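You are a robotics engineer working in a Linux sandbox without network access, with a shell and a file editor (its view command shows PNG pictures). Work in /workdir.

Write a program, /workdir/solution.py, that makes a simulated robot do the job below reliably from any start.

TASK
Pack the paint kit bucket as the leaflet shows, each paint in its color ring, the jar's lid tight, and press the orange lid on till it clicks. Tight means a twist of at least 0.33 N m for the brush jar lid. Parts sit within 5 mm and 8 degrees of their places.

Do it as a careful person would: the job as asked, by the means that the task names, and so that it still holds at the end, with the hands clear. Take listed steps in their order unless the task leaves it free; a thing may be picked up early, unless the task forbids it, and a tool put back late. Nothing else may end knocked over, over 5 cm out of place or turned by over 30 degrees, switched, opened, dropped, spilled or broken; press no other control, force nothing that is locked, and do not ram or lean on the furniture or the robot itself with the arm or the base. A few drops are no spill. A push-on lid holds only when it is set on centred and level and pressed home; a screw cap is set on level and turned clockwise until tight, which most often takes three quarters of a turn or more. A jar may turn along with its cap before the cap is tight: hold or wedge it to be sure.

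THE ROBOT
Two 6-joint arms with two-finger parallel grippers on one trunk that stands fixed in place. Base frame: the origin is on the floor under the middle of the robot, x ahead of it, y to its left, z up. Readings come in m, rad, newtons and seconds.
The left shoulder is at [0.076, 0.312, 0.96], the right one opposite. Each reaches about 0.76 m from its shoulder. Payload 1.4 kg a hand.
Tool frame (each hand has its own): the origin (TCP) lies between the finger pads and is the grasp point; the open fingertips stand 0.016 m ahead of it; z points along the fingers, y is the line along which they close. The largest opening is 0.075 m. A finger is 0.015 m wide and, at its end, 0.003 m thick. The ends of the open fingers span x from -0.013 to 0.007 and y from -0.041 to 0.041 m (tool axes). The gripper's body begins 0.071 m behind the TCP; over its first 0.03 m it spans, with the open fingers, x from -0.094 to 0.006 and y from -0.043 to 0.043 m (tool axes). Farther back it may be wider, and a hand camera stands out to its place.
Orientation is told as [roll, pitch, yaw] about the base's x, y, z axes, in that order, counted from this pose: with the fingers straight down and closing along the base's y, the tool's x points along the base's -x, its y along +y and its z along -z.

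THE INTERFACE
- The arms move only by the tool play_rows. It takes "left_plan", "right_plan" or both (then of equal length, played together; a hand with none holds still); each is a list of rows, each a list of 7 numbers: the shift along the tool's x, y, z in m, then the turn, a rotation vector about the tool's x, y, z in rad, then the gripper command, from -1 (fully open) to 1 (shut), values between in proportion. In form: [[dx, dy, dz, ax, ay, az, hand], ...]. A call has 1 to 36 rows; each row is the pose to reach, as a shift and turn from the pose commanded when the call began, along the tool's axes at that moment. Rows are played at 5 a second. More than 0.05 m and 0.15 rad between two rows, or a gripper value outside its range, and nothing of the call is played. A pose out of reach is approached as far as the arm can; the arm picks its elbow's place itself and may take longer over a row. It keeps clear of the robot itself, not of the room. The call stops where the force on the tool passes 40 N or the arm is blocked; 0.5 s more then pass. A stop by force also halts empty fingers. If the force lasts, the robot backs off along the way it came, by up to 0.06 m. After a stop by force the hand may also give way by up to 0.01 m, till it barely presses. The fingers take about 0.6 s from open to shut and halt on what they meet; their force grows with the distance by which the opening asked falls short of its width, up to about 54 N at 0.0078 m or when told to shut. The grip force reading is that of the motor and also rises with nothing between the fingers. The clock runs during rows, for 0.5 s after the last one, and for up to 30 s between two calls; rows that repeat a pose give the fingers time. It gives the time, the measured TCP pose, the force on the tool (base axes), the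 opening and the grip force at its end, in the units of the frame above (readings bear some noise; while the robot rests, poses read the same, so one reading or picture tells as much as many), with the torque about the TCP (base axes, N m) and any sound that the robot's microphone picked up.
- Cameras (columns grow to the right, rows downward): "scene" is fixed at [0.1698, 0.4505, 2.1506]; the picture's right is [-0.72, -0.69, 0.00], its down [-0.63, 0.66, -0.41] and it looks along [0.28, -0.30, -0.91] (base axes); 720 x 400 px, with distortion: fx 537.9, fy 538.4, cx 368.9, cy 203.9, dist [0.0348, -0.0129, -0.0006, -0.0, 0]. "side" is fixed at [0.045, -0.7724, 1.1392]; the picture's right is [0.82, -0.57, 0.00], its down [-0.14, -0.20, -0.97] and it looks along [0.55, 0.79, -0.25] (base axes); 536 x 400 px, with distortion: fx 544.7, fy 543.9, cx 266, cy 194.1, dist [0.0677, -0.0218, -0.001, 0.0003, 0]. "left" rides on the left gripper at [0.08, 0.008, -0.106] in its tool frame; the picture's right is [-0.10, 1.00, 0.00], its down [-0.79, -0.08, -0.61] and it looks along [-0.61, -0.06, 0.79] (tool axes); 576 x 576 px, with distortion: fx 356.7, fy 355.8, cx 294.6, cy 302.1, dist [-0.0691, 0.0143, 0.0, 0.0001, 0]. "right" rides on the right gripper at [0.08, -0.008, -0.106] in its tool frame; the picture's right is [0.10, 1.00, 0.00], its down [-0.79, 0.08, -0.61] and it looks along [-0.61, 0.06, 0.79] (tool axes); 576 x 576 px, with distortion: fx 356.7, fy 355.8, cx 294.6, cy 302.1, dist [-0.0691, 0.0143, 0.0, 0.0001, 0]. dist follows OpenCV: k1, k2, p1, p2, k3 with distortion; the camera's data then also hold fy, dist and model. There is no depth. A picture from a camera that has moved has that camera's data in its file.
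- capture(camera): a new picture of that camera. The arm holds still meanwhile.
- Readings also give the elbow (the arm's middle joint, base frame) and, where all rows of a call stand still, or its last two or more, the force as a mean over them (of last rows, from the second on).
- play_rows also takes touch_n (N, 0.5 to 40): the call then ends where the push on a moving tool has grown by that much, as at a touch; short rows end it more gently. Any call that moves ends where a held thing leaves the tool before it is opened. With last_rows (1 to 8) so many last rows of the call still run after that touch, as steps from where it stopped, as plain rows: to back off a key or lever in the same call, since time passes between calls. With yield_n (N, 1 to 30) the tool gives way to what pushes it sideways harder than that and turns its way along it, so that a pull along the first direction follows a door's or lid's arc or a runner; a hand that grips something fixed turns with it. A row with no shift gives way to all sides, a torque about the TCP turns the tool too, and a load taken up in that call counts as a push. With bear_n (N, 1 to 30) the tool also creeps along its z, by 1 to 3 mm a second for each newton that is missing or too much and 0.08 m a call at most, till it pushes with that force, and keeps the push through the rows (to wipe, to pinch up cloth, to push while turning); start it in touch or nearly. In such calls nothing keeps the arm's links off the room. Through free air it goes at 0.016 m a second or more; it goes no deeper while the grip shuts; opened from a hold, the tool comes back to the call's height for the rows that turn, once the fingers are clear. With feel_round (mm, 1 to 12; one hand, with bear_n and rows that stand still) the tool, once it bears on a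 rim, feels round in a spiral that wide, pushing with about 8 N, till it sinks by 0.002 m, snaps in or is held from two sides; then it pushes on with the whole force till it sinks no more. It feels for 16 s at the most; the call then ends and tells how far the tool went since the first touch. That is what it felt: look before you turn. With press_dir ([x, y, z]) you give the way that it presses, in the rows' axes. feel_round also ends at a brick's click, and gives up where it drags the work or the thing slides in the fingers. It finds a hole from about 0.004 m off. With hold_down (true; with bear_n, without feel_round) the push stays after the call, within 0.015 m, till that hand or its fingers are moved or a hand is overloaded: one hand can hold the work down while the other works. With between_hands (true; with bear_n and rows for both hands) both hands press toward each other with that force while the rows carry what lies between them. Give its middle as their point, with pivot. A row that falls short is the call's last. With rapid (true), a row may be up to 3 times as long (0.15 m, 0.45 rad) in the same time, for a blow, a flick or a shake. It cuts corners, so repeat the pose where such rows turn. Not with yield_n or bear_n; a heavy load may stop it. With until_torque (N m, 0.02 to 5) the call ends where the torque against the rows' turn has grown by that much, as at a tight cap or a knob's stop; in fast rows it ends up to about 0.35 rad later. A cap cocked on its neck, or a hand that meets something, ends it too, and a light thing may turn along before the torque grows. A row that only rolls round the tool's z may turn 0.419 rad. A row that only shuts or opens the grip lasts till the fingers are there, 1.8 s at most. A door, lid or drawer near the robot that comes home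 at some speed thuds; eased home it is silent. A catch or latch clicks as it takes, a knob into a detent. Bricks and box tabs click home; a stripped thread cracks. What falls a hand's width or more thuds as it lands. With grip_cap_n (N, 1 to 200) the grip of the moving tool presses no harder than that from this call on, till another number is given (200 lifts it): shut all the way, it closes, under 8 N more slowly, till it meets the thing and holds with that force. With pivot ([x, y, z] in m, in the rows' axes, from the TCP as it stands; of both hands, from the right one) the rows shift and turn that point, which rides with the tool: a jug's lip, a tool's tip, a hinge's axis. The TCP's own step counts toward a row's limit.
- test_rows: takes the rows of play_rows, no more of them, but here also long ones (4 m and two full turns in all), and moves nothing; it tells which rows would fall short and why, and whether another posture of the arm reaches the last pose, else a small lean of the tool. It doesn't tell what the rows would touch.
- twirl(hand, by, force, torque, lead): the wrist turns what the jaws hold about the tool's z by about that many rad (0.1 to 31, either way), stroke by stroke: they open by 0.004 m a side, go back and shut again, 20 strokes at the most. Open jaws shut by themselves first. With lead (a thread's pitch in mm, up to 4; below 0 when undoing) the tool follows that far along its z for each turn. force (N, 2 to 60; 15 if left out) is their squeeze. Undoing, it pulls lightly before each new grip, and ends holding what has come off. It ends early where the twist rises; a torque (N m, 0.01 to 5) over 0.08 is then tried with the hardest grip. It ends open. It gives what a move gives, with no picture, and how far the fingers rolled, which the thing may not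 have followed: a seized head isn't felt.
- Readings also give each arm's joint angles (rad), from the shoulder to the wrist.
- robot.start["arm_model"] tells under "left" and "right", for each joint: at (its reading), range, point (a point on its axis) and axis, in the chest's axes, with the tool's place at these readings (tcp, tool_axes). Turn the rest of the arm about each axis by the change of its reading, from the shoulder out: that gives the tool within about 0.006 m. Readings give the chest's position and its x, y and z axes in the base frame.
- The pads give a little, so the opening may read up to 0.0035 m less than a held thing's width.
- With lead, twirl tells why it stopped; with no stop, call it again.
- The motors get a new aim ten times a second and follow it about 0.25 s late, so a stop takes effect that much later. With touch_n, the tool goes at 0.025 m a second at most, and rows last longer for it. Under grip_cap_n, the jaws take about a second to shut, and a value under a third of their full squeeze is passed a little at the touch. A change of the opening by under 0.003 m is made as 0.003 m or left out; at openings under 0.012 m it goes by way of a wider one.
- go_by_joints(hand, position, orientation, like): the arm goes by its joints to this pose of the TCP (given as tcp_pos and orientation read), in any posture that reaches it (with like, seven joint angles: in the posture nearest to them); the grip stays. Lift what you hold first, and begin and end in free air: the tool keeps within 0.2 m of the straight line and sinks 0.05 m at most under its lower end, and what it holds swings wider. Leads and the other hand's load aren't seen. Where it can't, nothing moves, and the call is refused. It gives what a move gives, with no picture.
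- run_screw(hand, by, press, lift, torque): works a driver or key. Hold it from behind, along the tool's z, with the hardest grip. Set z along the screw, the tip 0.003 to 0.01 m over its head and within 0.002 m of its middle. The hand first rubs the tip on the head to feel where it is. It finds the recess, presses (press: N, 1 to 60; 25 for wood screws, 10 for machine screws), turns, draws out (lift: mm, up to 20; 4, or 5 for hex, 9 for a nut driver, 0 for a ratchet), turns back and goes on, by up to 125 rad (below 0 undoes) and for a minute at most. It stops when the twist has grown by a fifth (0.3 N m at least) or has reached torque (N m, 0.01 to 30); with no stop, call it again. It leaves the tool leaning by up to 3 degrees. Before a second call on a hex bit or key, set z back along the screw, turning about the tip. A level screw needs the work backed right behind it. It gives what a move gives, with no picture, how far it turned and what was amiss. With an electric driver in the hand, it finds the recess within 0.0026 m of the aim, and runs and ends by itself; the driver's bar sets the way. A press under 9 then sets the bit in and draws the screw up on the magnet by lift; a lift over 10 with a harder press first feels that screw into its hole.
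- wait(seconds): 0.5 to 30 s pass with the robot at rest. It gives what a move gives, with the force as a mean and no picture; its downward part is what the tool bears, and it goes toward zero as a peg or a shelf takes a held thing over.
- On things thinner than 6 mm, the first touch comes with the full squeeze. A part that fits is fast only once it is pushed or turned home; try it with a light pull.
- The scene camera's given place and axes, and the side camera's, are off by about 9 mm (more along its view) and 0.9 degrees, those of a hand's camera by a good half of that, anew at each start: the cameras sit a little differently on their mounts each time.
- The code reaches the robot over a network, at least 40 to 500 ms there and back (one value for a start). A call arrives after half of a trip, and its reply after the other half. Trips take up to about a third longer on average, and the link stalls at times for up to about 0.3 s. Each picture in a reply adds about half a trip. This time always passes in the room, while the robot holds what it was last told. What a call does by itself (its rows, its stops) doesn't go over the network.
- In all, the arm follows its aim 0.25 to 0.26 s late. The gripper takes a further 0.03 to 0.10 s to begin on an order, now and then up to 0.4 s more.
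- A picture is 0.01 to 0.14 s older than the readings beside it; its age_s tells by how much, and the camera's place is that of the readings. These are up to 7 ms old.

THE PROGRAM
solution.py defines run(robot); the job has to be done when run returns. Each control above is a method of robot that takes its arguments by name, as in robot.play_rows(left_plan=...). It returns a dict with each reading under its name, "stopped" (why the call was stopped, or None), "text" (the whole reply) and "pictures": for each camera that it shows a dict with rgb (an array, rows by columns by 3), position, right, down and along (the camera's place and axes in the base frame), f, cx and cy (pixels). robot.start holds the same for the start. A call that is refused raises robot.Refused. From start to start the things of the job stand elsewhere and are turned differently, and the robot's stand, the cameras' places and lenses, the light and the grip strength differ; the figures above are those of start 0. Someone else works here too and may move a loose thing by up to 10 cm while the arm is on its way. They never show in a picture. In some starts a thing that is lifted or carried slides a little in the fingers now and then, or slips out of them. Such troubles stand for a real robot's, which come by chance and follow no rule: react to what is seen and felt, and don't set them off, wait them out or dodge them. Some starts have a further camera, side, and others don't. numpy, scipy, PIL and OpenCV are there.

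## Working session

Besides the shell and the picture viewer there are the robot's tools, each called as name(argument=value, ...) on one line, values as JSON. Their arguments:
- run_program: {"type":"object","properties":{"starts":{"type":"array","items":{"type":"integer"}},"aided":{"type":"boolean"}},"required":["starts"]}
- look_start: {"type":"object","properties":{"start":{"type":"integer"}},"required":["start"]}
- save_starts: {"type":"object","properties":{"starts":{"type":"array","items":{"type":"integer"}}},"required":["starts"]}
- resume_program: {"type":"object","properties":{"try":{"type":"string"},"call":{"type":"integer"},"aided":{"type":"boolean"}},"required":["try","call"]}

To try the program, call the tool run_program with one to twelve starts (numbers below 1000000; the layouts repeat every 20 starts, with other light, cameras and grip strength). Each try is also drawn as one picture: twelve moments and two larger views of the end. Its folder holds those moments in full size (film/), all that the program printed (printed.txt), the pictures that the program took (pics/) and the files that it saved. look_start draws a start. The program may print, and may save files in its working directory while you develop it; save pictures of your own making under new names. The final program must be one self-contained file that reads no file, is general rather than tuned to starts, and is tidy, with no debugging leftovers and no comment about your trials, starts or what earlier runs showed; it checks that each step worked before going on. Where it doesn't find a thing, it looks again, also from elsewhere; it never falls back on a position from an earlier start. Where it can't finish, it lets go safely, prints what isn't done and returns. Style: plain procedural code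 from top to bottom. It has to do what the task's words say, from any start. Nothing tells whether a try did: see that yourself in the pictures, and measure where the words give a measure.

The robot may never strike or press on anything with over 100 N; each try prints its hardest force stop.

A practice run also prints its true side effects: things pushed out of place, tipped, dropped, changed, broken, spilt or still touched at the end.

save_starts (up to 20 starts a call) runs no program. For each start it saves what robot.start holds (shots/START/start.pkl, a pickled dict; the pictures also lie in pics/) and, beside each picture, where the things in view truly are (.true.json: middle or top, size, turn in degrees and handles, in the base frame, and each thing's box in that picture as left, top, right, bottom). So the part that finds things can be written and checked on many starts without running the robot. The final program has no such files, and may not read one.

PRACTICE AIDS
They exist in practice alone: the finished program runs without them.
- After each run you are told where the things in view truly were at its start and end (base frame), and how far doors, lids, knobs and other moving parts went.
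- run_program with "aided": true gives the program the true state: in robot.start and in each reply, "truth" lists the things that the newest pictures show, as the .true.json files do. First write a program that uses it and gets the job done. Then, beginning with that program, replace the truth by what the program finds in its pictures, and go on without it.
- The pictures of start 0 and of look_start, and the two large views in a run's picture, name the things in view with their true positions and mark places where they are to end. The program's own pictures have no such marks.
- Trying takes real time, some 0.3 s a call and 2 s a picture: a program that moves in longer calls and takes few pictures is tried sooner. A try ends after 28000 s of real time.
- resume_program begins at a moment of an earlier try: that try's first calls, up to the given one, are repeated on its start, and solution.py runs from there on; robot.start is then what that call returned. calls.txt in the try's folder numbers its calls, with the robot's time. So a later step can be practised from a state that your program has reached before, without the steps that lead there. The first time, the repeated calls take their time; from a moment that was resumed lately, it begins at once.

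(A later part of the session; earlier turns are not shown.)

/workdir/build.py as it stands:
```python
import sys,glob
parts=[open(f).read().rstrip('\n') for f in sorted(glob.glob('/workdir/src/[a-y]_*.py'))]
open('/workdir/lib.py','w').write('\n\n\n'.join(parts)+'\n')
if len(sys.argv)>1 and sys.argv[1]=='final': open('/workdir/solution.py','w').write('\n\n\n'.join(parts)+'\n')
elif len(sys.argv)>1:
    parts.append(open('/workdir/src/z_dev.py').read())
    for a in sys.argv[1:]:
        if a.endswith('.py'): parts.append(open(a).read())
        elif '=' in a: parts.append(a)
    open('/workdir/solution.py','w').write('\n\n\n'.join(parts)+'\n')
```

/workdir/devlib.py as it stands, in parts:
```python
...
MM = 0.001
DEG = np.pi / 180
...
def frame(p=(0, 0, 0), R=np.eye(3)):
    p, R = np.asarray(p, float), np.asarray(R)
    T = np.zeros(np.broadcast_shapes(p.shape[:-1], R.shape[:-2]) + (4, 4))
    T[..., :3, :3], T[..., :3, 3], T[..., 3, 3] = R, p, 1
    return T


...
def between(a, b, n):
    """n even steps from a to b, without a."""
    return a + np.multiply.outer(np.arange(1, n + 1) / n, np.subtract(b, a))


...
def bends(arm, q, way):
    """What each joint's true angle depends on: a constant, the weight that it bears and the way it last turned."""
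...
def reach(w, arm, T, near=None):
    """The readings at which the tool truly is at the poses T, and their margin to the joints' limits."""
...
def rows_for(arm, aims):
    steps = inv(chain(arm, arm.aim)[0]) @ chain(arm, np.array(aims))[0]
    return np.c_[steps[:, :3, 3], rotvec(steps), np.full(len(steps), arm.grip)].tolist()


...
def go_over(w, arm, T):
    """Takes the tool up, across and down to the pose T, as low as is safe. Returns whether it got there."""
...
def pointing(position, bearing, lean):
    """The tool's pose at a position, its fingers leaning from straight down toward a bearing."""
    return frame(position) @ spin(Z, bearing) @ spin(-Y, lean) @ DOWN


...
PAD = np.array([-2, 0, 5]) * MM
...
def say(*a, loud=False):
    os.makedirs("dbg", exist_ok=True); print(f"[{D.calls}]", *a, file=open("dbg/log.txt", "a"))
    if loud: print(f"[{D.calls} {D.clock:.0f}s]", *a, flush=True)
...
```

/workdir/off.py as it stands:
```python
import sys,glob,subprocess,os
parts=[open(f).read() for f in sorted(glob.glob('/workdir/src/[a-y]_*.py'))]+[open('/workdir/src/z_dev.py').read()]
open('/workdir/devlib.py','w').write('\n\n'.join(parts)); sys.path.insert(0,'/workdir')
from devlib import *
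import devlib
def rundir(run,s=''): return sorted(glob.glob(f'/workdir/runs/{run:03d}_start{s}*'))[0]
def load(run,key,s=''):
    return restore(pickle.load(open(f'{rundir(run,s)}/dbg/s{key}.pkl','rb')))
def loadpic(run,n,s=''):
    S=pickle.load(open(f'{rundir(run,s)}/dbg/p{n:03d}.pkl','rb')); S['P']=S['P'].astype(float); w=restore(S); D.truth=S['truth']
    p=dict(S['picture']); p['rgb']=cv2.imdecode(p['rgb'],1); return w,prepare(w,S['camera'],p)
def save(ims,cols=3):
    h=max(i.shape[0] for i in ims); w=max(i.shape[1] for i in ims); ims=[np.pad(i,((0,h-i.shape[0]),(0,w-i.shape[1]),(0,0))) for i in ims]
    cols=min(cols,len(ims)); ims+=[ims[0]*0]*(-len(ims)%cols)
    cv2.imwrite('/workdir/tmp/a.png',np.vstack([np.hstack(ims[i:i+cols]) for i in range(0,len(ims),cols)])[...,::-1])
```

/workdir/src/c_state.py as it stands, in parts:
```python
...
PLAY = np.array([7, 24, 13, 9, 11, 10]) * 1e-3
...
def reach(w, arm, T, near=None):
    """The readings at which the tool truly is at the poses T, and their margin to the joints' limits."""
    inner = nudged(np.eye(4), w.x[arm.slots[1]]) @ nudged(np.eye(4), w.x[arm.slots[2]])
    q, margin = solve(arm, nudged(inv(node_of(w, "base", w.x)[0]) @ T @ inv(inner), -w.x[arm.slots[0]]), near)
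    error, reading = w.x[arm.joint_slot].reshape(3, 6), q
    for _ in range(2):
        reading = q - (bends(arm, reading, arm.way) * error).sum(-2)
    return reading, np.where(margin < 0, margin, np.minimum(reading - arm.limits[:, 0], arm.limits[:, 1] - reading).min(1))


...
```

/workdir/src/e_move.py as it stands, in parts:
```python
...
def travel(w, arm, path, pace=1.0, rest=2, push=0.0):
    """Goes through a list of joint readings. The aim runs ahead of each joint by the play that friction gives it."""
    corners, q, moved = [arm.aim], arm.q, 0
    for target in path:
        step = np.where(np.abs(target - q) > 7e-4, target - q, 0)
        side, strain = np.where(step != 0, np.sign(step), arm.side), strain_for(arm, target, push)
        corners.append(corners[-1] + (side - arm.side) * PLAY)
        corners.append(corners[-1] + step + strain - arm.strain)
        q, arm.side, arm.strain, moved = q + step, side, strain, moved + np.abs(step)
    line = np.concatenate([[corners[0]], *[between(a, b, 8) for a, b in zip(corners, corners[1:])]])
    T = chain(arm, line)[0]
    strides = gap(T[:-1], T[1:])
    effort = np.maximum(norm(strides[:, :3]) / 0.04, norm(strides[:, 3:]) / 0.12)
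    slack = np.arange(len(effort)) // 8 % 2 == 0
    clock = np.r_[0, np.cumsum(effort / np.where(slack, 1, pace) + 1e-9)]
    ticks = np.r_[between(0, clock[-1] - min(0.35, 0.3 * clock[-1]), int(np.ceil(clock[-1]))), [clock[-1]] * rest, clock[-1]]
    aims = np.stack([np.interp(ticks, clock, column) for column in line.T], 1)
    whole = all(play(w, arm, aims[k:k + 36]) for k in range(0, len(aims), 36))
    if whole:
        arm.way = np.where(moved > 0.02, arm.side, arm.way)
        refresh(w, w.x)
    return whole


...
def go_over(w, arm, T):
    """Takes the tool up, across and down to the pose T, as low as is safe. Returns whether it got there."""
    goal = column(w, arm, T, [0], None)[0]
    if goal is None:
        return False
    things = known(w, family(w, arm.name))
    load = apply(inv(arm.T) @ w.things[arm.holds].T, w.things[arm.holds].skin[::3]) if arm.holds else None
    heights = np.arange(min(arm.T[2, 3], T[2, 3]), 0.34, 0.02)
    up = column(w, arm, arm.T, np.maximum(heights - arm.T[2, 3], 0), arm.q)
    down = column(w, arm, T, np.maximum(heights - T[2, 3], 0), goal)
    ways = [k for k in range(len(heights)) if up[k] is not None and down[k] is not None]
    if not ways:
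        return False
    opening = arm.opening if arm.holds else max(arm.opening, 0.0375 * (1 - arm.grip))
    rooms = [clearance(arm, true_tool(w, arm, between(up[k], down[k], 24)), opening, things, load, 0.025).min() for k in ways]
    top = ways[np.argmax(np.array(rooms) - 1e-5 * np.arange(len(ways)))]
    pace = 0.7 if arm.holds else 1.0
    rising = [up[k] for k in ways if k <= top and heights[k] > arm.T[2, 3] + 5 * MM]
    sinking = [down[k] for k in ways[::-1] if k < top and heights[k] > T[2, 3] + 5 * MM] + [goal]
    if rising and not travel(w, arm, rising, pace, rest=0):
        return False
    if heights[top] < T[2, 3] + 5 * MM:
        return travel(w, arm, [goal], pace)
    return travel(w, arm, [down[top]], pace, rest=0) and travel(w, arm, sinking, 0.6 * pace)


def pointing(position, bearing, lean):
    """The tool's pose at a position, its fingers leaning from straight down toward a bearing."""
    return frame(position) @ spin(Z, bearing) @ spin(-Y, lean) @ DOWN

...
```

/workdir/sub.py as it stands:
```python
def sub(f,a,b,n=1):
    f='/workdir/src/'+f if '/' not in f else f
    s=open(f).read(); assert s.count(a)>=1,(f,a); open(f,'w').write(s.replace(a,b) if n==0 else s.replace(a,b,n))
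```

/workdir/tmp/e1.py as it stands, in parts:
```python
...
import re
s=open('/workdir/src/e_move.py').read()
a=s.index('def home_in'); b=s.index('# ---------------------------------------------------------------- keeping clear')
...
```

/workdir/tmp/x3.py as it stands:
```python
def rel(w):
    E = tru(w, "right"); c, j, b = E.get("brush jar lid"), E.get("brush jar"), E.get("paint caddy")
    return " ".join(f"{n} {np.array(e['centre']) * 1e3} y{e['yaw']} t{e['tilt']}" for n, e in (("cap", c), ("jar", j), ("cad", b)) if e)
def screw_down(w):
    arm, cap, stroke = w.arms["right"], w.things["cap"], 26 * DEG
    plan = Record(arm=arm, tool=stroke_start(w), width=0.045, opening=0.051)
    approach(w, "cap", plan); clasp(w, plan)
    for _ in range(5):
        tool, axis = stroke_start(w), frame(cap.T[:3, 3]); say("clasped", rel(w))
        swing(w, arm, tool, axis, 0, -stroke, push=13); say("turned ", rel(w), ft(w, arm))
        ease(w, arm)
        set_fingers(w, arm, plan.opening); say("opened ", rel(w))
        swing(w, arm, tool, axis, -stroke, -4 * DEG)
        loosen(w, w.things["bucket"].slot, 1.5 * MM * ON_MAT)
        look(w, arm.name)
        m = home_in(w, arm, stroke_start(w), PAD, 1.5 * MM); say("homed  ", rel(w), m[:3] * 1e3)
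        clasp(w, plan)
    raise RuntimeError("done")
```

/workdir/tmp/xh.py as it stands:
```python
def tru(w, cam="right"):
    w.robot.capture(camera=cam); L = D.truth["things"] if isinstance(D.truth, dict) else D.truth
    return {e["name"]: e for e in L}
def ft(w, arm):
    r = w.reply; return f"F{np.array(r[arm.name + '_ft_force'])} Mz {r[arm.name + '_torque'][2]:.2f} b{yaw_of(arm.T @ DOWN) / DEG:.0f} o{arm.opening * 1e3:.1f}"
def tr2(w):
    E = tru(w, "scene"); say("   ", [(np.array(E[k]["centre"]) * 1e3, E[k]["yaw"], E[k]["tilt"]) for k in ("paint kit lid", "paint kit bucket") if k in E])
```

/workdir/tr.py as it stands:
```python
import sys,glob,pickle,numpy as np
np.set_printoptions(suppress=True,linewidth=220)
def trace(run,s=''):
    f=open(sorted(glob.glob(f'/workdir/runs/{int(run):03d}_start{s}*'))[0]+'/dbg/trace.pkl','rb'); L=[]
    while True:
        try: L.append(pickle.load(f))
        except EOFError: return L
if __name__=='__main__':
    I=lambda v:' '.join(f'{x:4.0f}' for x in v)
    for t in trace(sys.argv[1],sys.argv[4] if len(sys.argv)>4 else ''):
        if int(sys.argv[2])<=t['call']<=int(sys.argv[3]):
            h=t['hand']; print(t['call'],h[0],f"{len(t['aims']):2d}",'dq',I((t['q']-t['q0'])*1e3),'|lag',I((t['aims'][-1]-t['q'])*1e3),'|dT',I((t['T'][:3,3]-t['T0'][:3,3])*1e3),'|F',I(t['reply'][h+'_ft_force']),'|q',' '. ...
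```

View /workdir/tmp/a.png

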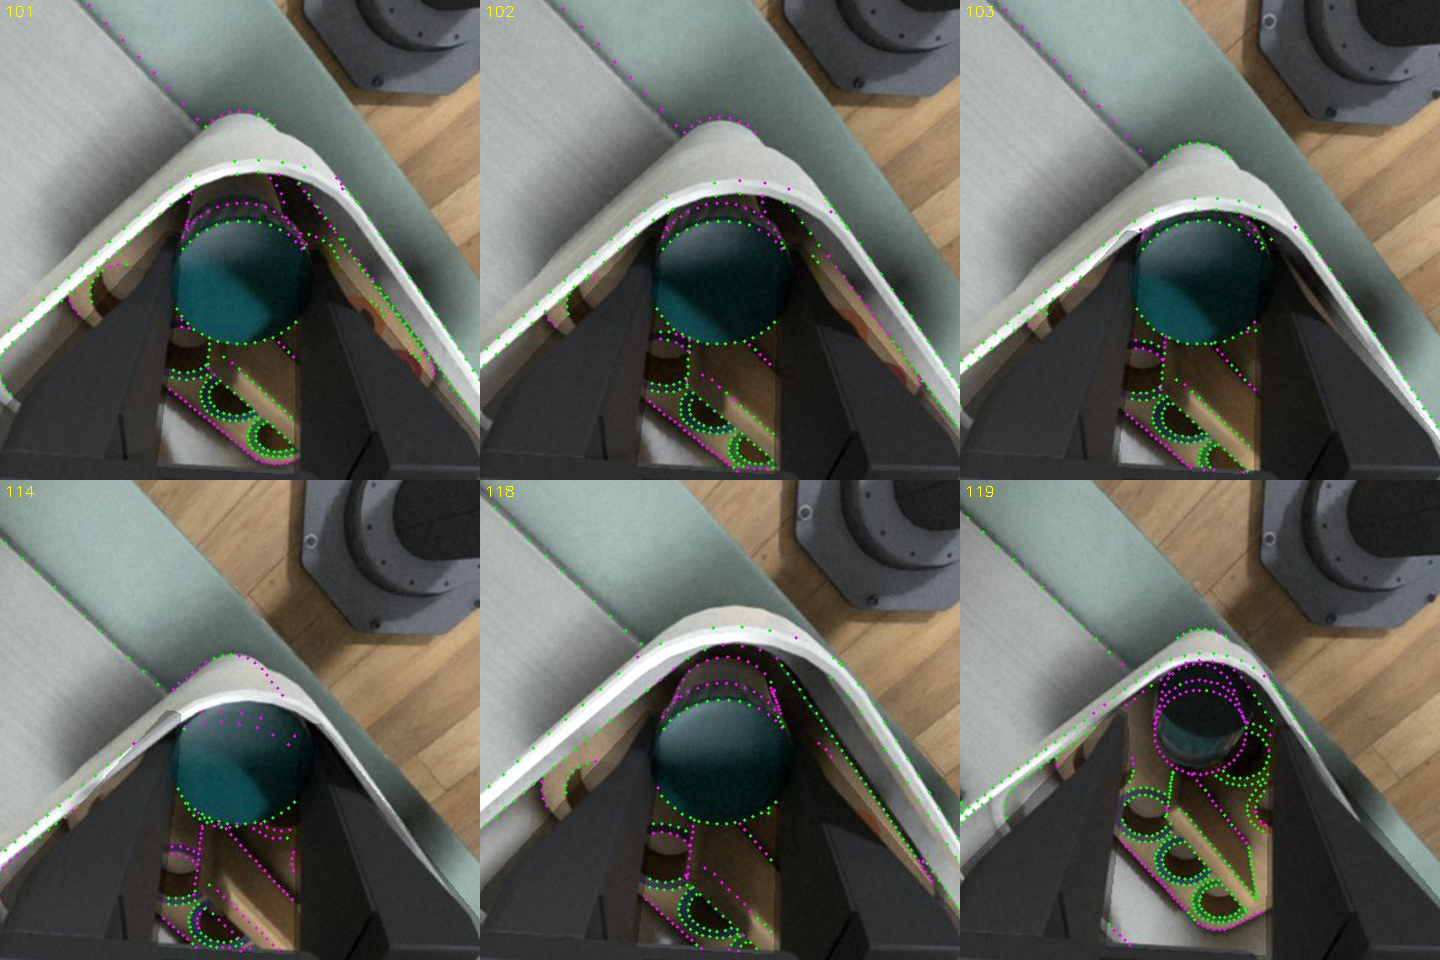

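```bash
cd /workdir; python - <<'E'
from off import *
w=load(33,16); arm=w.arms['right']
for c in ((.417,-.09),(.44,-.1),(.40,-.10)):
  for lean in (-12,-5,0):
    print(c,lean,[ (reach(w,arm,pointing(np.r_[c,0.0875],b*DEG,lean*DEG)@frame(-PAD))[0][0]*1e3).round() for b in (62,36)])
import pickle
S=pickle.load(open('/workdir/shots/0/start.pkl','rb')) if os.path.exists('/workdir/shots/0/start.pkl') else None
print(S and S['arm_model']['right']['range'])
from tr import trace
import glob
for r,s in ((29,''),(33,''),(32,'')):
    T=trace(r,s); Q=np.array([t['q'] for t in T]); print(r,Q.min(0)*1e3,Q.max(0)*1e3)
print({k:v for k,v in T[-1]['reply'].items()})
E
cat > tmp/x4.py <<'E'
def AFTER(w):
    arm = w.arms["right"]; go_over(w, arm, pointing(np.array((0.43, -0.25, 0.26)), 0.2, 0.3))
    for j, vals in ((3, (1.40, 1.43, 1.45, 1.48, 1.52)), (5, (1.9, 1.95, 1.98, 2.02, 2.05)), (5, (-1.9, -1.95, -1.98, -2.05)), (2, (0.45, 0.4, 0.35, 0.3, 0.2, 0.1)), (4, (0.3, 0.15, 0.1))):
        for v in vals:
            q = arm.aim.copy(); q[j] = v
            r = w.robot.r.test_rows(right_plan=rows_for(arm, between(arm.aim, q, 12))); say(j, v, r["text"][:260].replace("\n", " "))
E
python build.py dev STOP=16 "RESUME=('015_start0',16)" tmp/x4.py
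```

```text
(0.417, -0.09) -12 [array([ 625.,  951., 1024., 1279., 1636., -409.]), array([ 555., 1014.,  907., 1355., 1558.,  -32.])]
(0.417, -0.09) -5 [array([ 605.,  817., 1230., 1094., 1584., -435.]), array([ 551.,  854., 1164., 1134., 1550.,  -36.])]
(0.417, -0.09) 0 [array([ 590.,  733., 1360.,  970., 1544., -452.]), array([ 549.,  757., 1319.,  989., 1543.,  -39.])]
(0.44, -0.1) -12 [array([ 580., 1025.,  882., 1341., 1645., -453.]), array([ 513., 1117.,  708., 1450., 1568.,  -73.])]
(0.44, -0.1) -5 [array([ 559.,  880., 1117., 1143., 1588., -481.]), array([ 508.,  927., 1031., 1195., 1554.,  -79.])]
(0.44, -0.1) 0 [array([ 543.,  791., 1258., 1014., 1545., -498.]), array([ 504.,  821., 1206., 1039., 1544.,  -83.])]
(0.4, -0.1) -12 [array([ 629.,  856., 1199., 1199., 1635., -405.]), array([ 556.,  907., 1107., 1262., 1558.,  -31.])]
(0.4, -0.1) -5 [array([ 608.,  735., 1376., 1031., 1584., -432.]), array([ 552.,  768., 1319., 1067., 1550.,  -35.])]
(0.4, -0.1) 0 [array([ 592.,  657., 1492.,  916., 1544., -449.]), array([ 550.,  679., 1455.,  933., 1543.,  -38.])]
[[-2.58309, 3.01942], [-1.53589, 2.05949], [0.0, 0.0], [0.03491, 3.05433], [-1.53589, 1.53589], [0.03491, 3.10669], [-2.05949, 2.05949]]
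29 [ -736.1   202.    405.    908.1  1320.5 -1658.7] [ 672.4 1234.1 1545.4 1495.6 1727.9 1732.4]
33 [ -709.8   215.1   624.9   906.7  1319.1 -1658. ] [ 670.2 1106.5 1725.8 1511.3 1727.4 1732.6]
32 [-735.1  173.1  611.5 1001.1 1320.2 -189.4] [ 670.5 1021.7 1547.  1504.2 1563.5 1733.7]
{'stopped': None, 'text': "time_s: 982.8\nleft_tcp_pos: [0.4496, 0.3026, 0.9053]\nleft_orientation: [0.0, 0.061, 0.241]\nleft_ft_force: [1.1, -0.6, 0.6]\nleft_mean force: [0.99, -0.23, 0.8]\nleft_torque: [0.05, -0.01, -0.07]\nleft_opening: 0.0452\nleft_finger_force: 0.1\nleft_joint angles: [-0.035, 0.724, 0.0, 1.147, 1.33, 1.559, 0.206]\nleft_elbow: [0.2552, 0.307, 1.1583]\nright_tcp_pos: [0.2695, -0.499, 1.001]\nright_orientation: [-0.005, -0.082, -0.541]\nright_ft_force: [0.3, -0.8, -0.7]\nright_mean force: [0.33, -0.2, 0.16]\nright_torque: [-0.01, 0.0, -0.02]\nright_opening: 0.0178\nright_finger_force: 0.1\nright_joint angles: [-0.737, 0.157, 0.0, 1.56, 1.342, 1.56, -0.195]\nright_elbow: [0.1061, -0.3409, 1.2209]\nleft joints allow a turn about the tool's z of: [2.269, -1.92]\nchest position: [0.0, 0.0, 0.9602]\nchest axes: [[1.0, 0.0, 0.0], [0.0, 1.0, 0.0], [0.0, 0.0, 1.0]]", 'time_s': 982.8, 'left_tcp_pos': [0.4496, 0.3026, 0.9053], 'left_orientation': [0.0, 0.061, 0.241], 'left_ft_force': [1.1, -0.6, 0.6], 'left_mean force': [0.99, -0.23, 0.8], 'left_torque': [0.05, -0.01, -0.07], 'left_opening': 0.0452, 'left_finger_force': 0.1, 'left_joint angles': [-0.035, 0.724, 0.0, 1.147, 1.33, 1.559, 0.206], 'left_elbow': [0.2552, 0.307, 1.1583], 'right_tcp_pos': [0.2695, -0.499, 1.001], 'right_orientation': [-0.005, -0.082, -0.541], 'right_ft_force': [0.3, -0.8, -0.7], 'right_mean force': [0.33, -0.2, 0.16], 'right_torque': [-0.01, 0.0, -0.02], 'right_opening': 0.0178, 'right_finger_force': 0.1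, 'right_joint angles': [-0.737, 0.157, 0.0, 1.56, 1.342, 1.56, -0.195], 'right_elbow': [0.1061, -0.3409, 1.2209], "left joints allow a turn about the tool's z of": [2.269, -1.92], 'chest position': [0.0, 0.0, 0.9602], 'chest axes': [[1.0, 0.0, 0.0], [0.0, 1.0, 0.0], [0.0, 0.0, 1.0]]}
```

resume_program(try="015_start0", call=353)

```text
start 0: the program ran to its end; ended at 647 s after 24 calls; force stops 0; side effects: none; picture: runs/034_start0/film.png
truly, at the start (base frame, m): paint caddy middle [0.505, -0.29, 0.791], turned -90.0 degrees; travel paint middle [0.455, 0.253, 0.79], turned -16.0 degrees; travel paint middle [0.525, 0.385, 0.79], turned 95.0 degrees; travel paint middle [0.455, 0.385, 0.79], turned -90.0 degrees; travel paint middle [0.525, 0.253, 0.79], turned 169.0 degrees; travel paint middle [0.455, 0.187, 0.79], turned 21.0 degrees; travel paint middle [0.455, 0.319, 0.79], turned -53.0 degrees; varnish bottle middle [0.525, 0.319, 0.79], turned -10.0 degrees; brush jar middle [0.525, 0.187, 0.787], turned -90.0 degrees; brush tray middle [0.68, -0.295, 0.766], turned -90.0 degrees; short foam brush middle [0.445, -0.01, 0.757], turned -90.0 degrees; sponge dauber middle [0.45, -0.14, 0.764], turned -90.0 degrees; short foam brush middle [0.5, -0.01, 0.757], turned -90.0 degrees; sponge dauber middle [0.515, -0.14, 0.764], turned -90.0 degrees; brush jar lid middle [0.455, 0.13, 0.757], turned -90.0 degrees; paint kit lid middle [0.665, 0.285, 0.768], turned -90.0 degrees
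truly, at the end (base frame, m): paint caddy middle [0.454, -0.023, 0.795], turned -91.0 degrees; travel paint middle [0.455, 0.253, 0.79], turned -16.0 degrees; travel paint middle [0.525, 0.385, 0.79], turned 95.0 degrees; travel paint middle [0.455, 0.385, 0.79], turned -90.0 degrees; travel paint middle [0.525, 0.253, 0.79], turned 169.0 degrees; travel paint middle [0.455, 0.187, 0.79], turned 21.0 degrees; travel paint middle [0.455, 0.319, 0.79], turned -53.0 degrees; varnish bottle middle [0.525, 0.319, 0.79], turned -10.0 degrees; brush jar middle [0.417, -0.09, 0.795], turned -106.0 degrees; brush tray middle [0.68, -0.295, 0.766], turned -90.0 degrees; short foam brush middle [0.574, -0.252, 0.757], turned -89.0 degrees; sponge dauber middle [0.412, -0.395, 0.764], turned -90.0 degrees; short foam brush middle [0.452, -0.43, 0.757], turned -178.0 degrees; sponge dauber middle [0.458, -0.395, 0.764], turned -40.0 degrees; brush jar lid middle [0.571, -0.421, 0.757], turned -152.0 degrees; paint kit lid middle [0.665, 0.285, 0.768], turned -90.0 degrees
[354 643s] END real 6
```

```bash
cd /workdir; ./lg 34 | cut -c1-250
```

```text
[353] STOP 16
[354] 3 1.4 every row is in reach
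[354] 3 1.43 every row is in reach
[354] 3 1.45 every row is in reach
[354] 3 1.48 every row is in reach
[354] 3 1.52 every row is in reach
[354] 5 1.9 every row is in reach
[354] 5 1.95 every row is in reach
[354] 5 1.98 every row is in reach
[354] 5 2.02 every row is in reach
[354] 5 2.05 every row is in reach
[354] 5 -1.9 every row is in reach
[354] 5 -1.95 every row is in reach
[354] 5 -1.98 every row is in reach
[354] 5 -2.05 every row is in reach
[354] 2 0.45 every row is in reach
[354] 2 0.4 every row is in reach
[354] 2 0.35 every row is in reach
[354] 2 0.3 every row is in reach
[354] 2 0.2 every row is in reach
[354] 2 0.1 every row is in reach
[354] 4 0.3 every row is in reach
[354] 4 0.15 every row is in reach
[354] 4 0.1 every row is in reach
[354] END real 6
```

```bash
cd /workdir; python - <<'E'
from tr import *
I=lambda v:' '.join(f'{x:5.0f}' for x in v)
for r in (29,31,32,33):
    for t in trace(r):
        if t['q'][3]>1.40 or t['aims'][:,3].max()>1.46: print(r,t['call'],t['hand'][0],'q',I(t['q']*1e3),'lag',I((t['aims'][-1]-t['q'])*1e3),'max aim4',round(t['aims'][:,3].max(),3), 'side',t['side'])
for t in trace(33):
    if t['call'] in (372,374,375,376): print(t['call'],(t['a0']*1e3).round(),'\n',(t['aims']*1e3).round()); print(t['reply']['text'][:900] if t['call']==374 else '')
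E
```

```text
29 354 l q   670  1023   601  1447  1321  1732 lag    -6    11   -65    44   -17    -8 max aim4 1.491 side [-1.  1. -1.  1. -1. -1.]
29 355 l q  -710   212  1446  1496  1556  -167 lag    -5   -13     8     6    11   -13 max aim4 1.501 side [-1. -1.  1.  1.  1. -1.]
29 440 l q   672   659   932  1379  1528    14 lag     6    -2    33   -29     7     5 max aim4 1.477 side [ 1.  1. -1. -1. -1.  1.]
29 447 l q  -707   218  1545  1420  1576  -161 lag    -3   -23     9    10    -1   -20 max aim4 1.43 side [-1. -1.  1.  1.  1. -1.]
31 354 l q   670  1021   615  1439  1320  1733 lag    -5    13   -79    52   -17    -9 max aim4 1.491 side [-1.  1. -1.  1. -1. -1.]
31 355 l q  -707   212  1432  1504  1560  -164 lag    -8   -12     7     5     8   -17 max aim4 1.509 side [-1. -1.  1.  1.  1. -1.]
31 436 l q   565   736  1025  1034  1494   -95 lag    -2    26   -30    -8    -9     9 max aim4 1.47 side [ 1.  1. -1. -1. -1.  1.]
32 354 l q   670  1022   612  1440  1320  1734 lag    -6    12   -75    51   -17   -10 max aim4 1.491 side [-1.  1. -1.  1. -1. -1.]
32 355 l q  -712   215  1435  1504  1554  -164 lag    -3   -15     9     4    13   -18 max aim4 1.508 side [-1. -1.  1.  1.  1. -1.]
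32 406 l q   560   738  1003  1049  1496  -103 lag     2    19    -7   -21    -7    10 max aim4 1.469 side [ 1.  1. -1. -1. -1.  1.]
33 354 l q   670  1022   625  1434  1319  1733 lag    -5    12   -89    58   -16    -9 max aim4 1.491 side [-1.  1. -1.  1. -1. -1.]
33 355 l q  -710   215  1420  1511  1557  -164 lag    -5   -15    11     3    11   -17 max aim4 1.514 side [-1. -1.  1.  1.  1. -1.]
33 374 r q   568   864   864  1431  1566  -139 lag    -7    21     3    48    -6     6 max aim4 1.534 side [-1.  1.  1. -1. -1.  1.]
33 375 r q   578   865   844  1436  1576  -155 lag   -16    24    15    96   -14    19 max aim4 1.583 side [-1.  1.  1. -1. -1.  1.]
33 376 r q   596   865   859  1437  1599  -175 lag   -34    28     9    38   -42    44 max aim4 1.527 side [-1.  1.  1. -1. -1.  1.]
33 446 r q   612   679  1179  1417  1601  -256 lag    13    86   -85    21    14    -3 max aim4 1.439 side [ 1.  1. -1.  1.  1. -1.]
33 451 r q   614   675  1136  1455  1605  -251 lag    12    39   -86    21    11    15 max aim4 1.477 side [ 1. -1. -1.  1.  1.  1.]
372 [ 589.  695. 1013. 1374. 1576. -124.] 
 [[ 589.  747.  984. 1375. 1576. -122.]
 [ 589.  775.  963. 1386. 1576. -112.]
 [ 589.  798.  945. 1396. 1576. -103.]
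 [ 589.  798.  945. 1396. 1576. -103.]
 [ 589.  798.  945. 1396. 1576. -103.]]

374 [ 589.  798.  945. 1396. 1576. -103.] 
 [[ 589.  810.  923. 1417. 1576. -129.]
 [ 589.  826.  897. 1443. 1576. -137.]
 [ 590.  841.  870. 1469. 1575. -145.]
 [ 590.  856.  843. 1495. 1575. -153.]
 [ 590.  871.  816. 1521. 1575. -161.]
 [ 583.  884.  807. 1534. 1575. -158.]
 [ 571.  884.  838. 1508. 1569. -142.]
 [ 564.  884.  859. 1487. 1563. -135.]
 [ 561.  884.  867. 1480. 1560. -133.]
 [ 561.  884.  867. 1480. 1560. -133.]
 [ 561.  884.  867. 1480. 1560. -133.]]
time_s: 684.0
left_tcp_pos: [0.2672, 0.486, 1.0219]
left_orientation: [-0.014, 0.005, 0.545]
left_ft_force: [1.5, 1.4, 1.1]
left_mean force: [1.87, 1.39, 0.66]
left_torque: [0.03, -0.02, 0.02]
left_opening: 0.0452
left_finger_force: 0.1
left_joint angles: [-0.712, 0.209, 0.0, 1.426, 1.513, 1.559, -0.168]
left_elbow: [0.117, 0.3492, 1.218]
right_tcp_pos: [0.4205, -0.0762, 0.9131]
right_orientation: [0.007, 0.017, 0.707]
right_ft_force: [-1.6, -0.9, 0.5]
right_mean force: [-1.17, -0.49, 0.42]
right_torque: [0.03, -0.15, 0.05]
right_opening: 0.0439
right_finger_force: 53.6
right_joint angles: [0.569, 0.864, 0.0, 0.864, 1.433, 1.567, -0.14]
right_elbow: [0.2461, -0.1809, 1.132]
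right joints allow a turn about the tool's z of: [2.269, -1.92]
chest position: [0.0, 0.0, 0.9602]
chest axes: [[1.0, 0.0, 0.0], [0.0, 1.0, 0.0], [0.0, 0.0, 1.0]]
375 [ 561.  884.  867. 1480. 1560. -133.] 
 [[ 578.  885.  833. 1511. 1584. -155.]
 [ 582.  886.  820. 1535. 1588. -160.]
 [ 586.  887.  806. 1559. 1592. -164.]
 [ 590.  888.  792. 1583. 1596. -168.]
 [ 577.  889.  813. 1576. 1576. -150.]
 [ 571.  889.  832. 1558. 1570. -144.]
 [ 565.  889.  851. 1540. 1564. -138.]
 [ 562.  889.  860. 1532. 1561. -135.]
 [ 562.  889.  860. 1532. 1561. -135.]
 [ 562.  889.  860. 1532. 1561. -135.]]

376 [ 571.  889.  857. 1427. 1565. -145.] 
 [[ 586.  890.  826. 1459. 1588. -165.]
 [ 588.  891.  817. 1481. 1589. -165.]
 [ 589.  892.  807. 1504. 1591. -166.]
 [ 590.  892.  798. 1527. 1593. -166.]
 [ 577.  893.  821. 1518. 1571. -146.]
 [ 571.  893.  840. 1501. 1565. -140.]
 [ 565.  893.  860. 1483. 1559. -134.]
 [ 562.  893.  868. 1476. 1556. -131.]
 [ 562.  893.  868. 1476. 1556. -131.]
 [ 562.  893.  868. 1476. 1556. -131.]]
```

```bash
cd /workdir; python - <<'E'
from off import *
for r,k,s in ((33,16,''),(28,28,''),(24,15,'1'),(24,15,'2'),(24,15,'3'),(24,15,'4')):
  try: w=load(r,k,s)
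  except Exception as e: print(e); continue
  for a in w.arms.values():
    q=np.array([.57,.86,.86,1.43,1.57,-.14]); print(r,s,a.name,((bends(a,q,a.way*0)*w.x[a.joint_slot].reshape(3,6)).sum(0)*1e3).round(), (np.sqrt(np.diag(w.P))[a.joint_slot[:6]]*1e3).round(), w.x[a.slots[0]]*1e3, w.x[a.slots[1]]*1e3)
E
```

```text
33  left [ 12.   8.  -9. -25.  13. -23.] [ 3.  9. 12.  9.  4.  8.] [-5.1  0.2  0.9 -1.5 -8.8 -0.4] [-0.7 -0.2 -1.   1.3 -1.5  0.7]
33  right [ -2.   6.  -3.  82.  28. -38.] [3. 6. 6. 4. 2. 7.] [13.6  3.8 -0.2 -2.4 -5.7  0.4] [-0.6 -0.4  0.3 -3.2 -3.7 -1.1]
28  left [ 10.   9.   2. -40.  19. -19.] [2. 5. 6. 3. 2. 6.] [-5.3  0.9  2.9 -5.2 -6.2 -4.6] [-0.5 -0.3  0.4  0.3  1.9 -0.1]
28  right [ -1.  12.  -6.  79.  29. -35.] [2. 5. 5. 3. 2. 6.] [15.9  4.5 -1.8 -1.7 -3.9  1.8] [-0.4 -0.2  0.8 -3.  -5.  -1.9]
24 1 left [  7.   6.  -4. -29. -31. -16.] [ 5. 12. 11. 10.  6.  9.] [-4.   0.1  0.8  1.3 -4.9 -0. ] [ 0.4  0.3 -0.7  3.9  2.4  0.2]
24 1 right [-19.   9.  -5.  55.   4. -27.] [3. 6. 6. 4. 3. 7.] [ 5.3  0.6 -1.2 -1.9 -8.7  0.6] [ 0.1 -0.   0.7 -1.6 -0.3 -0.8]
24 2 left [ -4.  -3.  12. -45. -21.  32.] [ 4.  9. 11. 10.  7.  9.] [-0.5 -0.9  1.   6.1 -2.9 -0.3] [ 0.9  0.9  1.1 -4.1  0.2 -0.8]
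24 2 right [-16.   3.   9. -24. -17. -41.] [3. 7. 7. 5. 3. 7.] [ 2.3  0.5 -1.  -0.9 -9.2  1.1] [ 0.3  0.3  0.7  1.7 -3.2 -1.3]
24 3 left [ -5.   3. -10.   1. -32.  39.] [ 7. 13. 14. 16.  9. 11.] [-1.   1.3  0.5  3.9 -1.6  0.8] [ 1.2  0.4 -0.7  1.5 -1.1 -1.1]
24 3 right [-10.   7.  -6.  48.   2. -57.] [3. 7. 7. 5. 3. 7.] [ 4.9  1.6 -0.8  0.3 -9.5 -0.7] [-0.  -0.2 -0.4  0.1 -0.3 -1.6]
24 4 left [ 15. -13.  34. -36.  22.  23.] [ 4.  9. 11. 10.  7.  8.] [ 4.3  0.7  1.6  7.3 -2.5  2.2] [-0.3  0.6  3.4 -2.1  2.  -0.6]
24 4 right [-17.   8.  -2.   4. -24.  23.] [3. 7. 7. 5. 3. 7.] [ 2.5 -0.2 -2.9 -3.  -6.2 -1.9] [ 0.8  0.5  1.9 -1.5 -0.   0.4]<stdin>:6: RuntimeWarning: invalid value encountered in sqrt
```

```bash
cd /workdir; cat > tmp/e2.py <<'E'
import sys; sys.path.insert(0,'/workdir')
from sub import sub
sub('c_state.py','''    return reading, np.where(margin < 0, margin, np.minimum(reading - arm.limits[:, 0], arm.limits[:, 1] - reading).min(1))''',
'''    return reading, np.minimum(margin, np.minimum(reading - arm.limits[:, 0], arm.limits[:, 1] - reading).min(1))''')
sub('e_move.py','''    aims = np.stack([np.interp(ticks, clock, column) for column in line.T], 1)
''','''    aims = np.clip(np.stack([np.interp(ticks, clock, column) for column in line.T], 1), *(arm.limits + [-0.08, -0.02]).T)
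''')
sub('e_move.py','''    if heights[top] < T[2, 3] + 5 * MM:
        return travel(w, arm, [goal], pace)
    return travel(w, arm, [down[top]], pace, rest=0) and travel(w, arm, sinking, 0.6 * pace)
''','''    if heights[top] < T[2, 3] + 5 * MM:
        there = travel(w, arm, [goal], pace)
    else:
        there = travel(w, arm, [down[top]], pace, rest=0) and travel(w, arm, sinking, 0.6 * pace)
    if there and np.abs(arm.aim - arm.q - arm.side * PLAY).max() > 0.035:
        arm.aim = arm.q + arm.side * PLAY
    return there
''')
E
python tmp/e2.py
python build.py dev VERB=2 STOP=17 "RESUME=('015_start0',16)" tmp/xh.py tmp/x3.py
```

```text
(no output)
```

resume_program(try="015_start0", call=353, aided=true)

```text
start 0: the program ran to its end; ended at 1112 s after 295 calls; force stops 0; side effects: kit jar lid is still touched; picture: runs/035_start0/film.png
truly, at the start (base frame, m): paint caddy middle [0.505, -0.29, 0.791], turned -90.0 degrees; travel paint middle [0.455, 0.253, 0.79], turned -16.0 degrees; travel paint middle [0.525, 0.385, 0.79], turned 95.0 degrees; travel paint middle [0.455, 0.385, 0.79], turned -90.0 degrees; travel paint middle [0.525, 0.253, 0.79], turned 169.0 degrees; travel paint middle [0.455, 0.187, 0.79], turned 21.0 degrees; travel paint middle [0.455, 0.319, 0.79], turned -53.0 degrees; varnish bottle middle [0.525, 0.319, 0.79], turned -10.0 degrees; brush jar middle [0.525, 0.187, 0.787], turned -90.0 degrees; brush tray middle [0.68, -0.295, 0.766], turned -90.0 degrees; short foam brush middle [0.445, -0.01, 0.757], turned -90.0 degrees; sponge dauber middle [0.45, -0.14, 0.764], turned -90.0 degrees; short foam brush middle [0.5, -0.01, 0.757], turned -90.0 degrees; sponge dauber middle [0.515,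 -0.14, 0.764], turned -90.0 degrees; brush jar lid middle [0.455, 0.13, 0.757], turned -90.0 degrees; paint kit lid middle [0.665, 0.285, 0.768], turned -90.0 degrees
truly, at the end (base frame, m): paint caddy middle [0.449, -0.027, 0.795], turned -93.0 degrees; travel paint middle [0.455, 0.253, 0.79], turned -16.0 degrees; travel paint middle [0.525, 0.385, 0.79], turned 95.0 degrees; travel paint middle [0.455, 0.385, 0.79], turned -90.0 degrees; travel paint middle [0.525, 0.253, 0.79], turned 169.0 degrees; travel paint middle [0.455, 0.187, 0.79], turned 21.0 degrees; travel paint middle [0.455, 0.319, 0.79], turned -53.0 degrees; varnish bottle middle [0.525, 0.319, 0.79], turned -10.0 degrees; brush jar middle [0.41, -0.092, 0.795], turned -113.0 degrees; brush tray middle [0.68, -0.295, 0.766], turned -90.0 degrees; short foam brush middle [0.574, -0.252, 0.757], turned -89.0 degrees; sponge dauber middle [0.412, -0.395, 0.764], turned -90.0 degrees; short foam brush middle [0.452, -0.43, 0.757], turned -178.0 degrees; sponge dauber middle [0.458, -0.395, 0.764], turned -40.0 degrees; brush jar lid middle [0.409, -0.092, 0.83], turned 35.0 degrees; paint kit lid middle [0.665, 0.285, 0.768], turned -90.0 degrees
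         ~~~~~~~~~~^^^
  File "solution.py", line 1892, in screw_down
    raise RuntimeError("done")
RuntimeError: done

[648 1112s] END real 566
```

```bash
cd /workdir; ./lg 35 | cut -c1-190 | head -70
```

```text
[353] == STEP 16 pack cap real 0
[353] take cap at [564.9 -426.8 -0.1] right merit 4.6 lean 10 bearing 90
[357] look 94 r all 0.76 | cap 0.82/65 err [-5.3 -4.9 1.9] tilt 0.0/0
[358] home [-0.1 -3.6 -9.2 -8.7 -5.3 -10.7] -> [-0.4 2. 0.4 5.5 5.9 4.8] 1
[360] look 95 r all 0.72 | cap 0.63/68 err [-5.3 -4.9 1.9] tilt 0.0/0
[361] shut 43.9
[361] take -> True
[361] set cap w 43.9 on jar [415.1 -90.9 73.9]
[365] look 96 r all 0.73 | cap 0.62/48 err [1.5 0.6 1.3] rel tilt 7.1/9
[368] home [-2.3 -4.6 -6.4 -51. 115.4 21.6] -> [-26. -15.7 -2.4 -68.3 111.5 0.9] 3
[370] look 97 r all 0.74 | cap 0.75/24 err [0.5 2. 0.1] rel tilt 6.0/4
[372] home [17.3 12.8 -9.1 52.4 -87.5 -6.2] -> [-0.2 0.4 -0.5 4.6 -7.9 -2.3] 2
[373] look 98 r all 0.72 | cap 0.56/48 err [1.7 1.2 -0.6] rel tilt 0.7/1
[376] home [-1.6 0.1 1.6 4.4 -4.6 -9.9] -> [-1. -1.5 -1.3 1.4 -2. 2.1] 3
[377] look 99 r all 0.74 low:jar0.2/16 | cap 0.61/49 err [1.6 1.8 -1.4] rel tilt 0.4/2
[379] home [-1.5 -1.5 -0.6 -0.7 5.6 1.4] -> [0.1 0.5 1.2 3.1 -1.1 -1.6] 2
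[380] look 100 r all 0.74 | cap 0.59/49 err [2.4 2.3 -1.5] rel tilt 0.4/1
[382] look 101 r all 0.78 | cap 0.61/49 err [2.4 2.4 -2.3] rel tilt 0.3/1
[382] lower False from [0.3 0. 15.5] to [-0.7 -0.8 6.7] drop 0 Fz 0.2->6.5
[385] look 102 r all 0.78 | cap 0.59/49 err [2.1 1.1 -1.3] rel tilt 0.5/1
[388] home [0.8 1.1 6.3 5.7 -4.6 5.7] -> [-0.8 -1. -3.5 -3.9 -0.4 3.5] 3
[389] look 103 r all 0.77 low:jar0.4/18 | cap 0.63/49 err [1.1 1.3 -0.6] rel tilt 0.5/2
[390] home [-1.1 -1.2 -3.4 -6.4 5.7 2.5] -> [-0.6 0. 1.4 -4.7 3.7 0.3] 1
[391] look 104 r all 0.76 | cap 0.57/49 err [1.3 2.1 -1.3] rel tilt 0.5/2
[393] look 105 r all 0.78 | cap 0.61/49 err [1.5 1.5 -1.9] rel tilt 0.8/1
[393] lower False from [0.3 0. 14.7] to [-1.4 -1.7 7.1] drop 0 Fz 0.2->8.9
[396] look 106 r all 0.78 | cap 0.61/49 err [0.8 0.6 -0.5] rel tilt 0.8/1
[399] home [-1.4 2.3 6.5 9.7 3.1 -7. ] -> [1.1 0. 0.8 2.4 -4.5 1.5] 3
[400] look 107 r all 0.74 | cap 0.63/49 err [1. 0.3 -0.3] rel tilt 0.4/1
[402] look 108 r all 0.72 | cap 0.61/49 err [0.2 1.2 -1.8] rel tilt 1.0/1
[402] lower False from [-2.8 1.3 15.6] to [-2.5 0.1 8.2] drop 0 Fz 1.0->9.4
[405] look 109 r all 0.76 | cap 0.63/49 err [-0.2 0.3 -0.5] rel tilt 1.1/1
[408] home [2.6 2.2 5.5 9.6 7.1 -3.5] -> [1.4 0.1 0.4 -4.1 5.3 -4.1] 3
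[409] look 110 r all 0.73 | cap 0.57/49 err [0.3 0.2 -0.1] rel tilt 1.1/2
[412] home [1.2 0.1 1.1 -6.6 8.1 -2.4] -> [1.1 0.2 -2.3 -5.9 10.5 -0.2] 3
[413] look 111 r all 0.74 low:jar0.2/19 | cap 0.59/49 err [0.9 0.4 -0.6] rel tilt 1.4/2
[415] look 112 r all 0.78 | cap 0.65/49 err [-0.3 -2. -0.9] rel tilt 1.8/1
[415] lower False from [0.2 2.4 19.4] to [-0.9 -4.3 8.1] drop 0 Fz 0.3->9.5
[418] look 113 r all 0.77 | cap 0.61/49 err [0.5 -2. 1. ] rel tilt 2.1/1
[421] home [2.5 4.5 6. 30.9 11.4 -12.3] -> [-1.4 -1. -2.8 -1.1 -0.6 -5.9] 3
[422] look 114 r all 0.68 low:jar0.4/34 | cap 0.59/49 err [-0.2 1.4 0.5] rel tilt 0.8/2
[423] home [-0.6 -2.5 -3.5 3.1 3.6 -0.3] -> [0.1 0.3 1.5 5.3 -2.7 -1.2] 1
[424] look 115 r all 0.67 | cap 0.57/49 err [-0.9 0.6 0.2] rel tilt 0.4/1
[426] look 116 r all 0.70 | cap 0.59/49 err [-1.3 0.5 -0.6] rel tilt 0.7/1
[426] lower False from [2.3 -1.1 15.2] to [2. -1.3 9.4] drop 0 Fz 0.9->9.2
[429] look 117 r all 0.67 low:jar0.3/18 | cap 0.55/49 err [-1.2 0.3 0.8] rel tilt 0.8/2
[432] home [-3.8 -1.9 2.2 -0.4 -0.8 3. ] -> [-0.4 -0.1 0.4 9.7 -13.2 -1.1] 3
[433] look 118 r all 0.73 | cap 0.61/49 err [-1.1 0.5 0.9] rel tilt 0.1/1
[435] look 119 r all 0.77 | cap 0.61/49 err [-1.1 0.8 -0.9] rel tilt 0.3/1
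[435] lower False from [0.1 -2.3 15.9] to [-0.8 -3. 9.1] drop 0 Fz 0.0->9.3
[438] look 120 r all 0.75 | cap 0.59/49 err [-1.6 0.6 0.9] rel tilt 0.5/1
[440] home [-2.6 6. 5.1 12.1 -3.1 -7.9] -> [-0.6 0.2 2.1 -0. -5.5 4.1] 2
[441] look 121 r all 0.75 low:jar0.4/17 | cap 0.59/49 err [-1.2 0.1 0.3] rel tilt 0.8/2
[444] home [-1. 0.5 2.7 -6.3 -3.2 4.6] -> [0.1 0.8 1.6 0.8 -3.4 4.2] 3
[445] look 122 r all 0.73 | cap 0.63/49 err [-1. -0. -0.3] rel tilt 0.7/1
[447] look 123 r all 0.76 | cap 0.63/49 err [-0.3 -0.8 -1.3] rel tilt 1.1/1
[447] lower False from [-1.7 3.1 14.7] to [-2.9 1.2 8.7] drop 0 Fz -0.1->8.7
[450] look 124 r all 0.75 low:jar0.3/21 | cap 0.67/49 err [-1.2 -0. -0.3] rel tilt 1.5/1
[452] home [3.5 -1. 1.4 5.3 13.5 -5.5] -> [-0.1 0.4 0.5 -11.3 13. 1.9] 2
[453] look 125 r all 0.72 | cap 0.67/49 err [0.8 2.5 -3.5] rel tilt 1.6/2
[455] home [-2.9 -2.7 4.6 -13.3 -5.7 3.7] -> [0.1 0.6 1.9 9.5 -10.6 0. ] 2
[456] look 126 r all 0.75 low:jar0.4/28 | cap 0.57/49 err [1.1 2.7 -4.4] rel tilt 1.2/1
[458] look 127 r all 0.76 | cap 0.61/49 err [0.2 2.9 -5. ] rel tilt 1.3/1
[458] lower False from [3.9 1.7 14.6] to [2. 0.9 5. ] drop 0 Fz -0.4->7.1
[461] look 128 r all 0.76 | cap 0.57/49 err [1.8 3. -0.4] rel tilt 1.4/1
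[464] home [-2.1 -5.3 0.4 -5. 14.7 -1.3] -> [0.2 0.5 -0.7 -1.8 -5. -0. ] 3
[465] look 129 r all 0.79 | cap 0.63/49 err [1.6 2.9 0. ] rel tilt 0.7/0
[467] look 130 r all 0.80 | cap 0.71/45 err [1.4 2.6 -1.2] rel tilt 0.7/0
[467] lower False from [1.7 -3.7 17.1] to [0.6 -4. 8.8] drop 0 Fz 1.0->10.3
[470] look 131 r all 0.77 | cap 0.61/49 err [2.1 2.2 0. ] rel tilt 0.7/0
```

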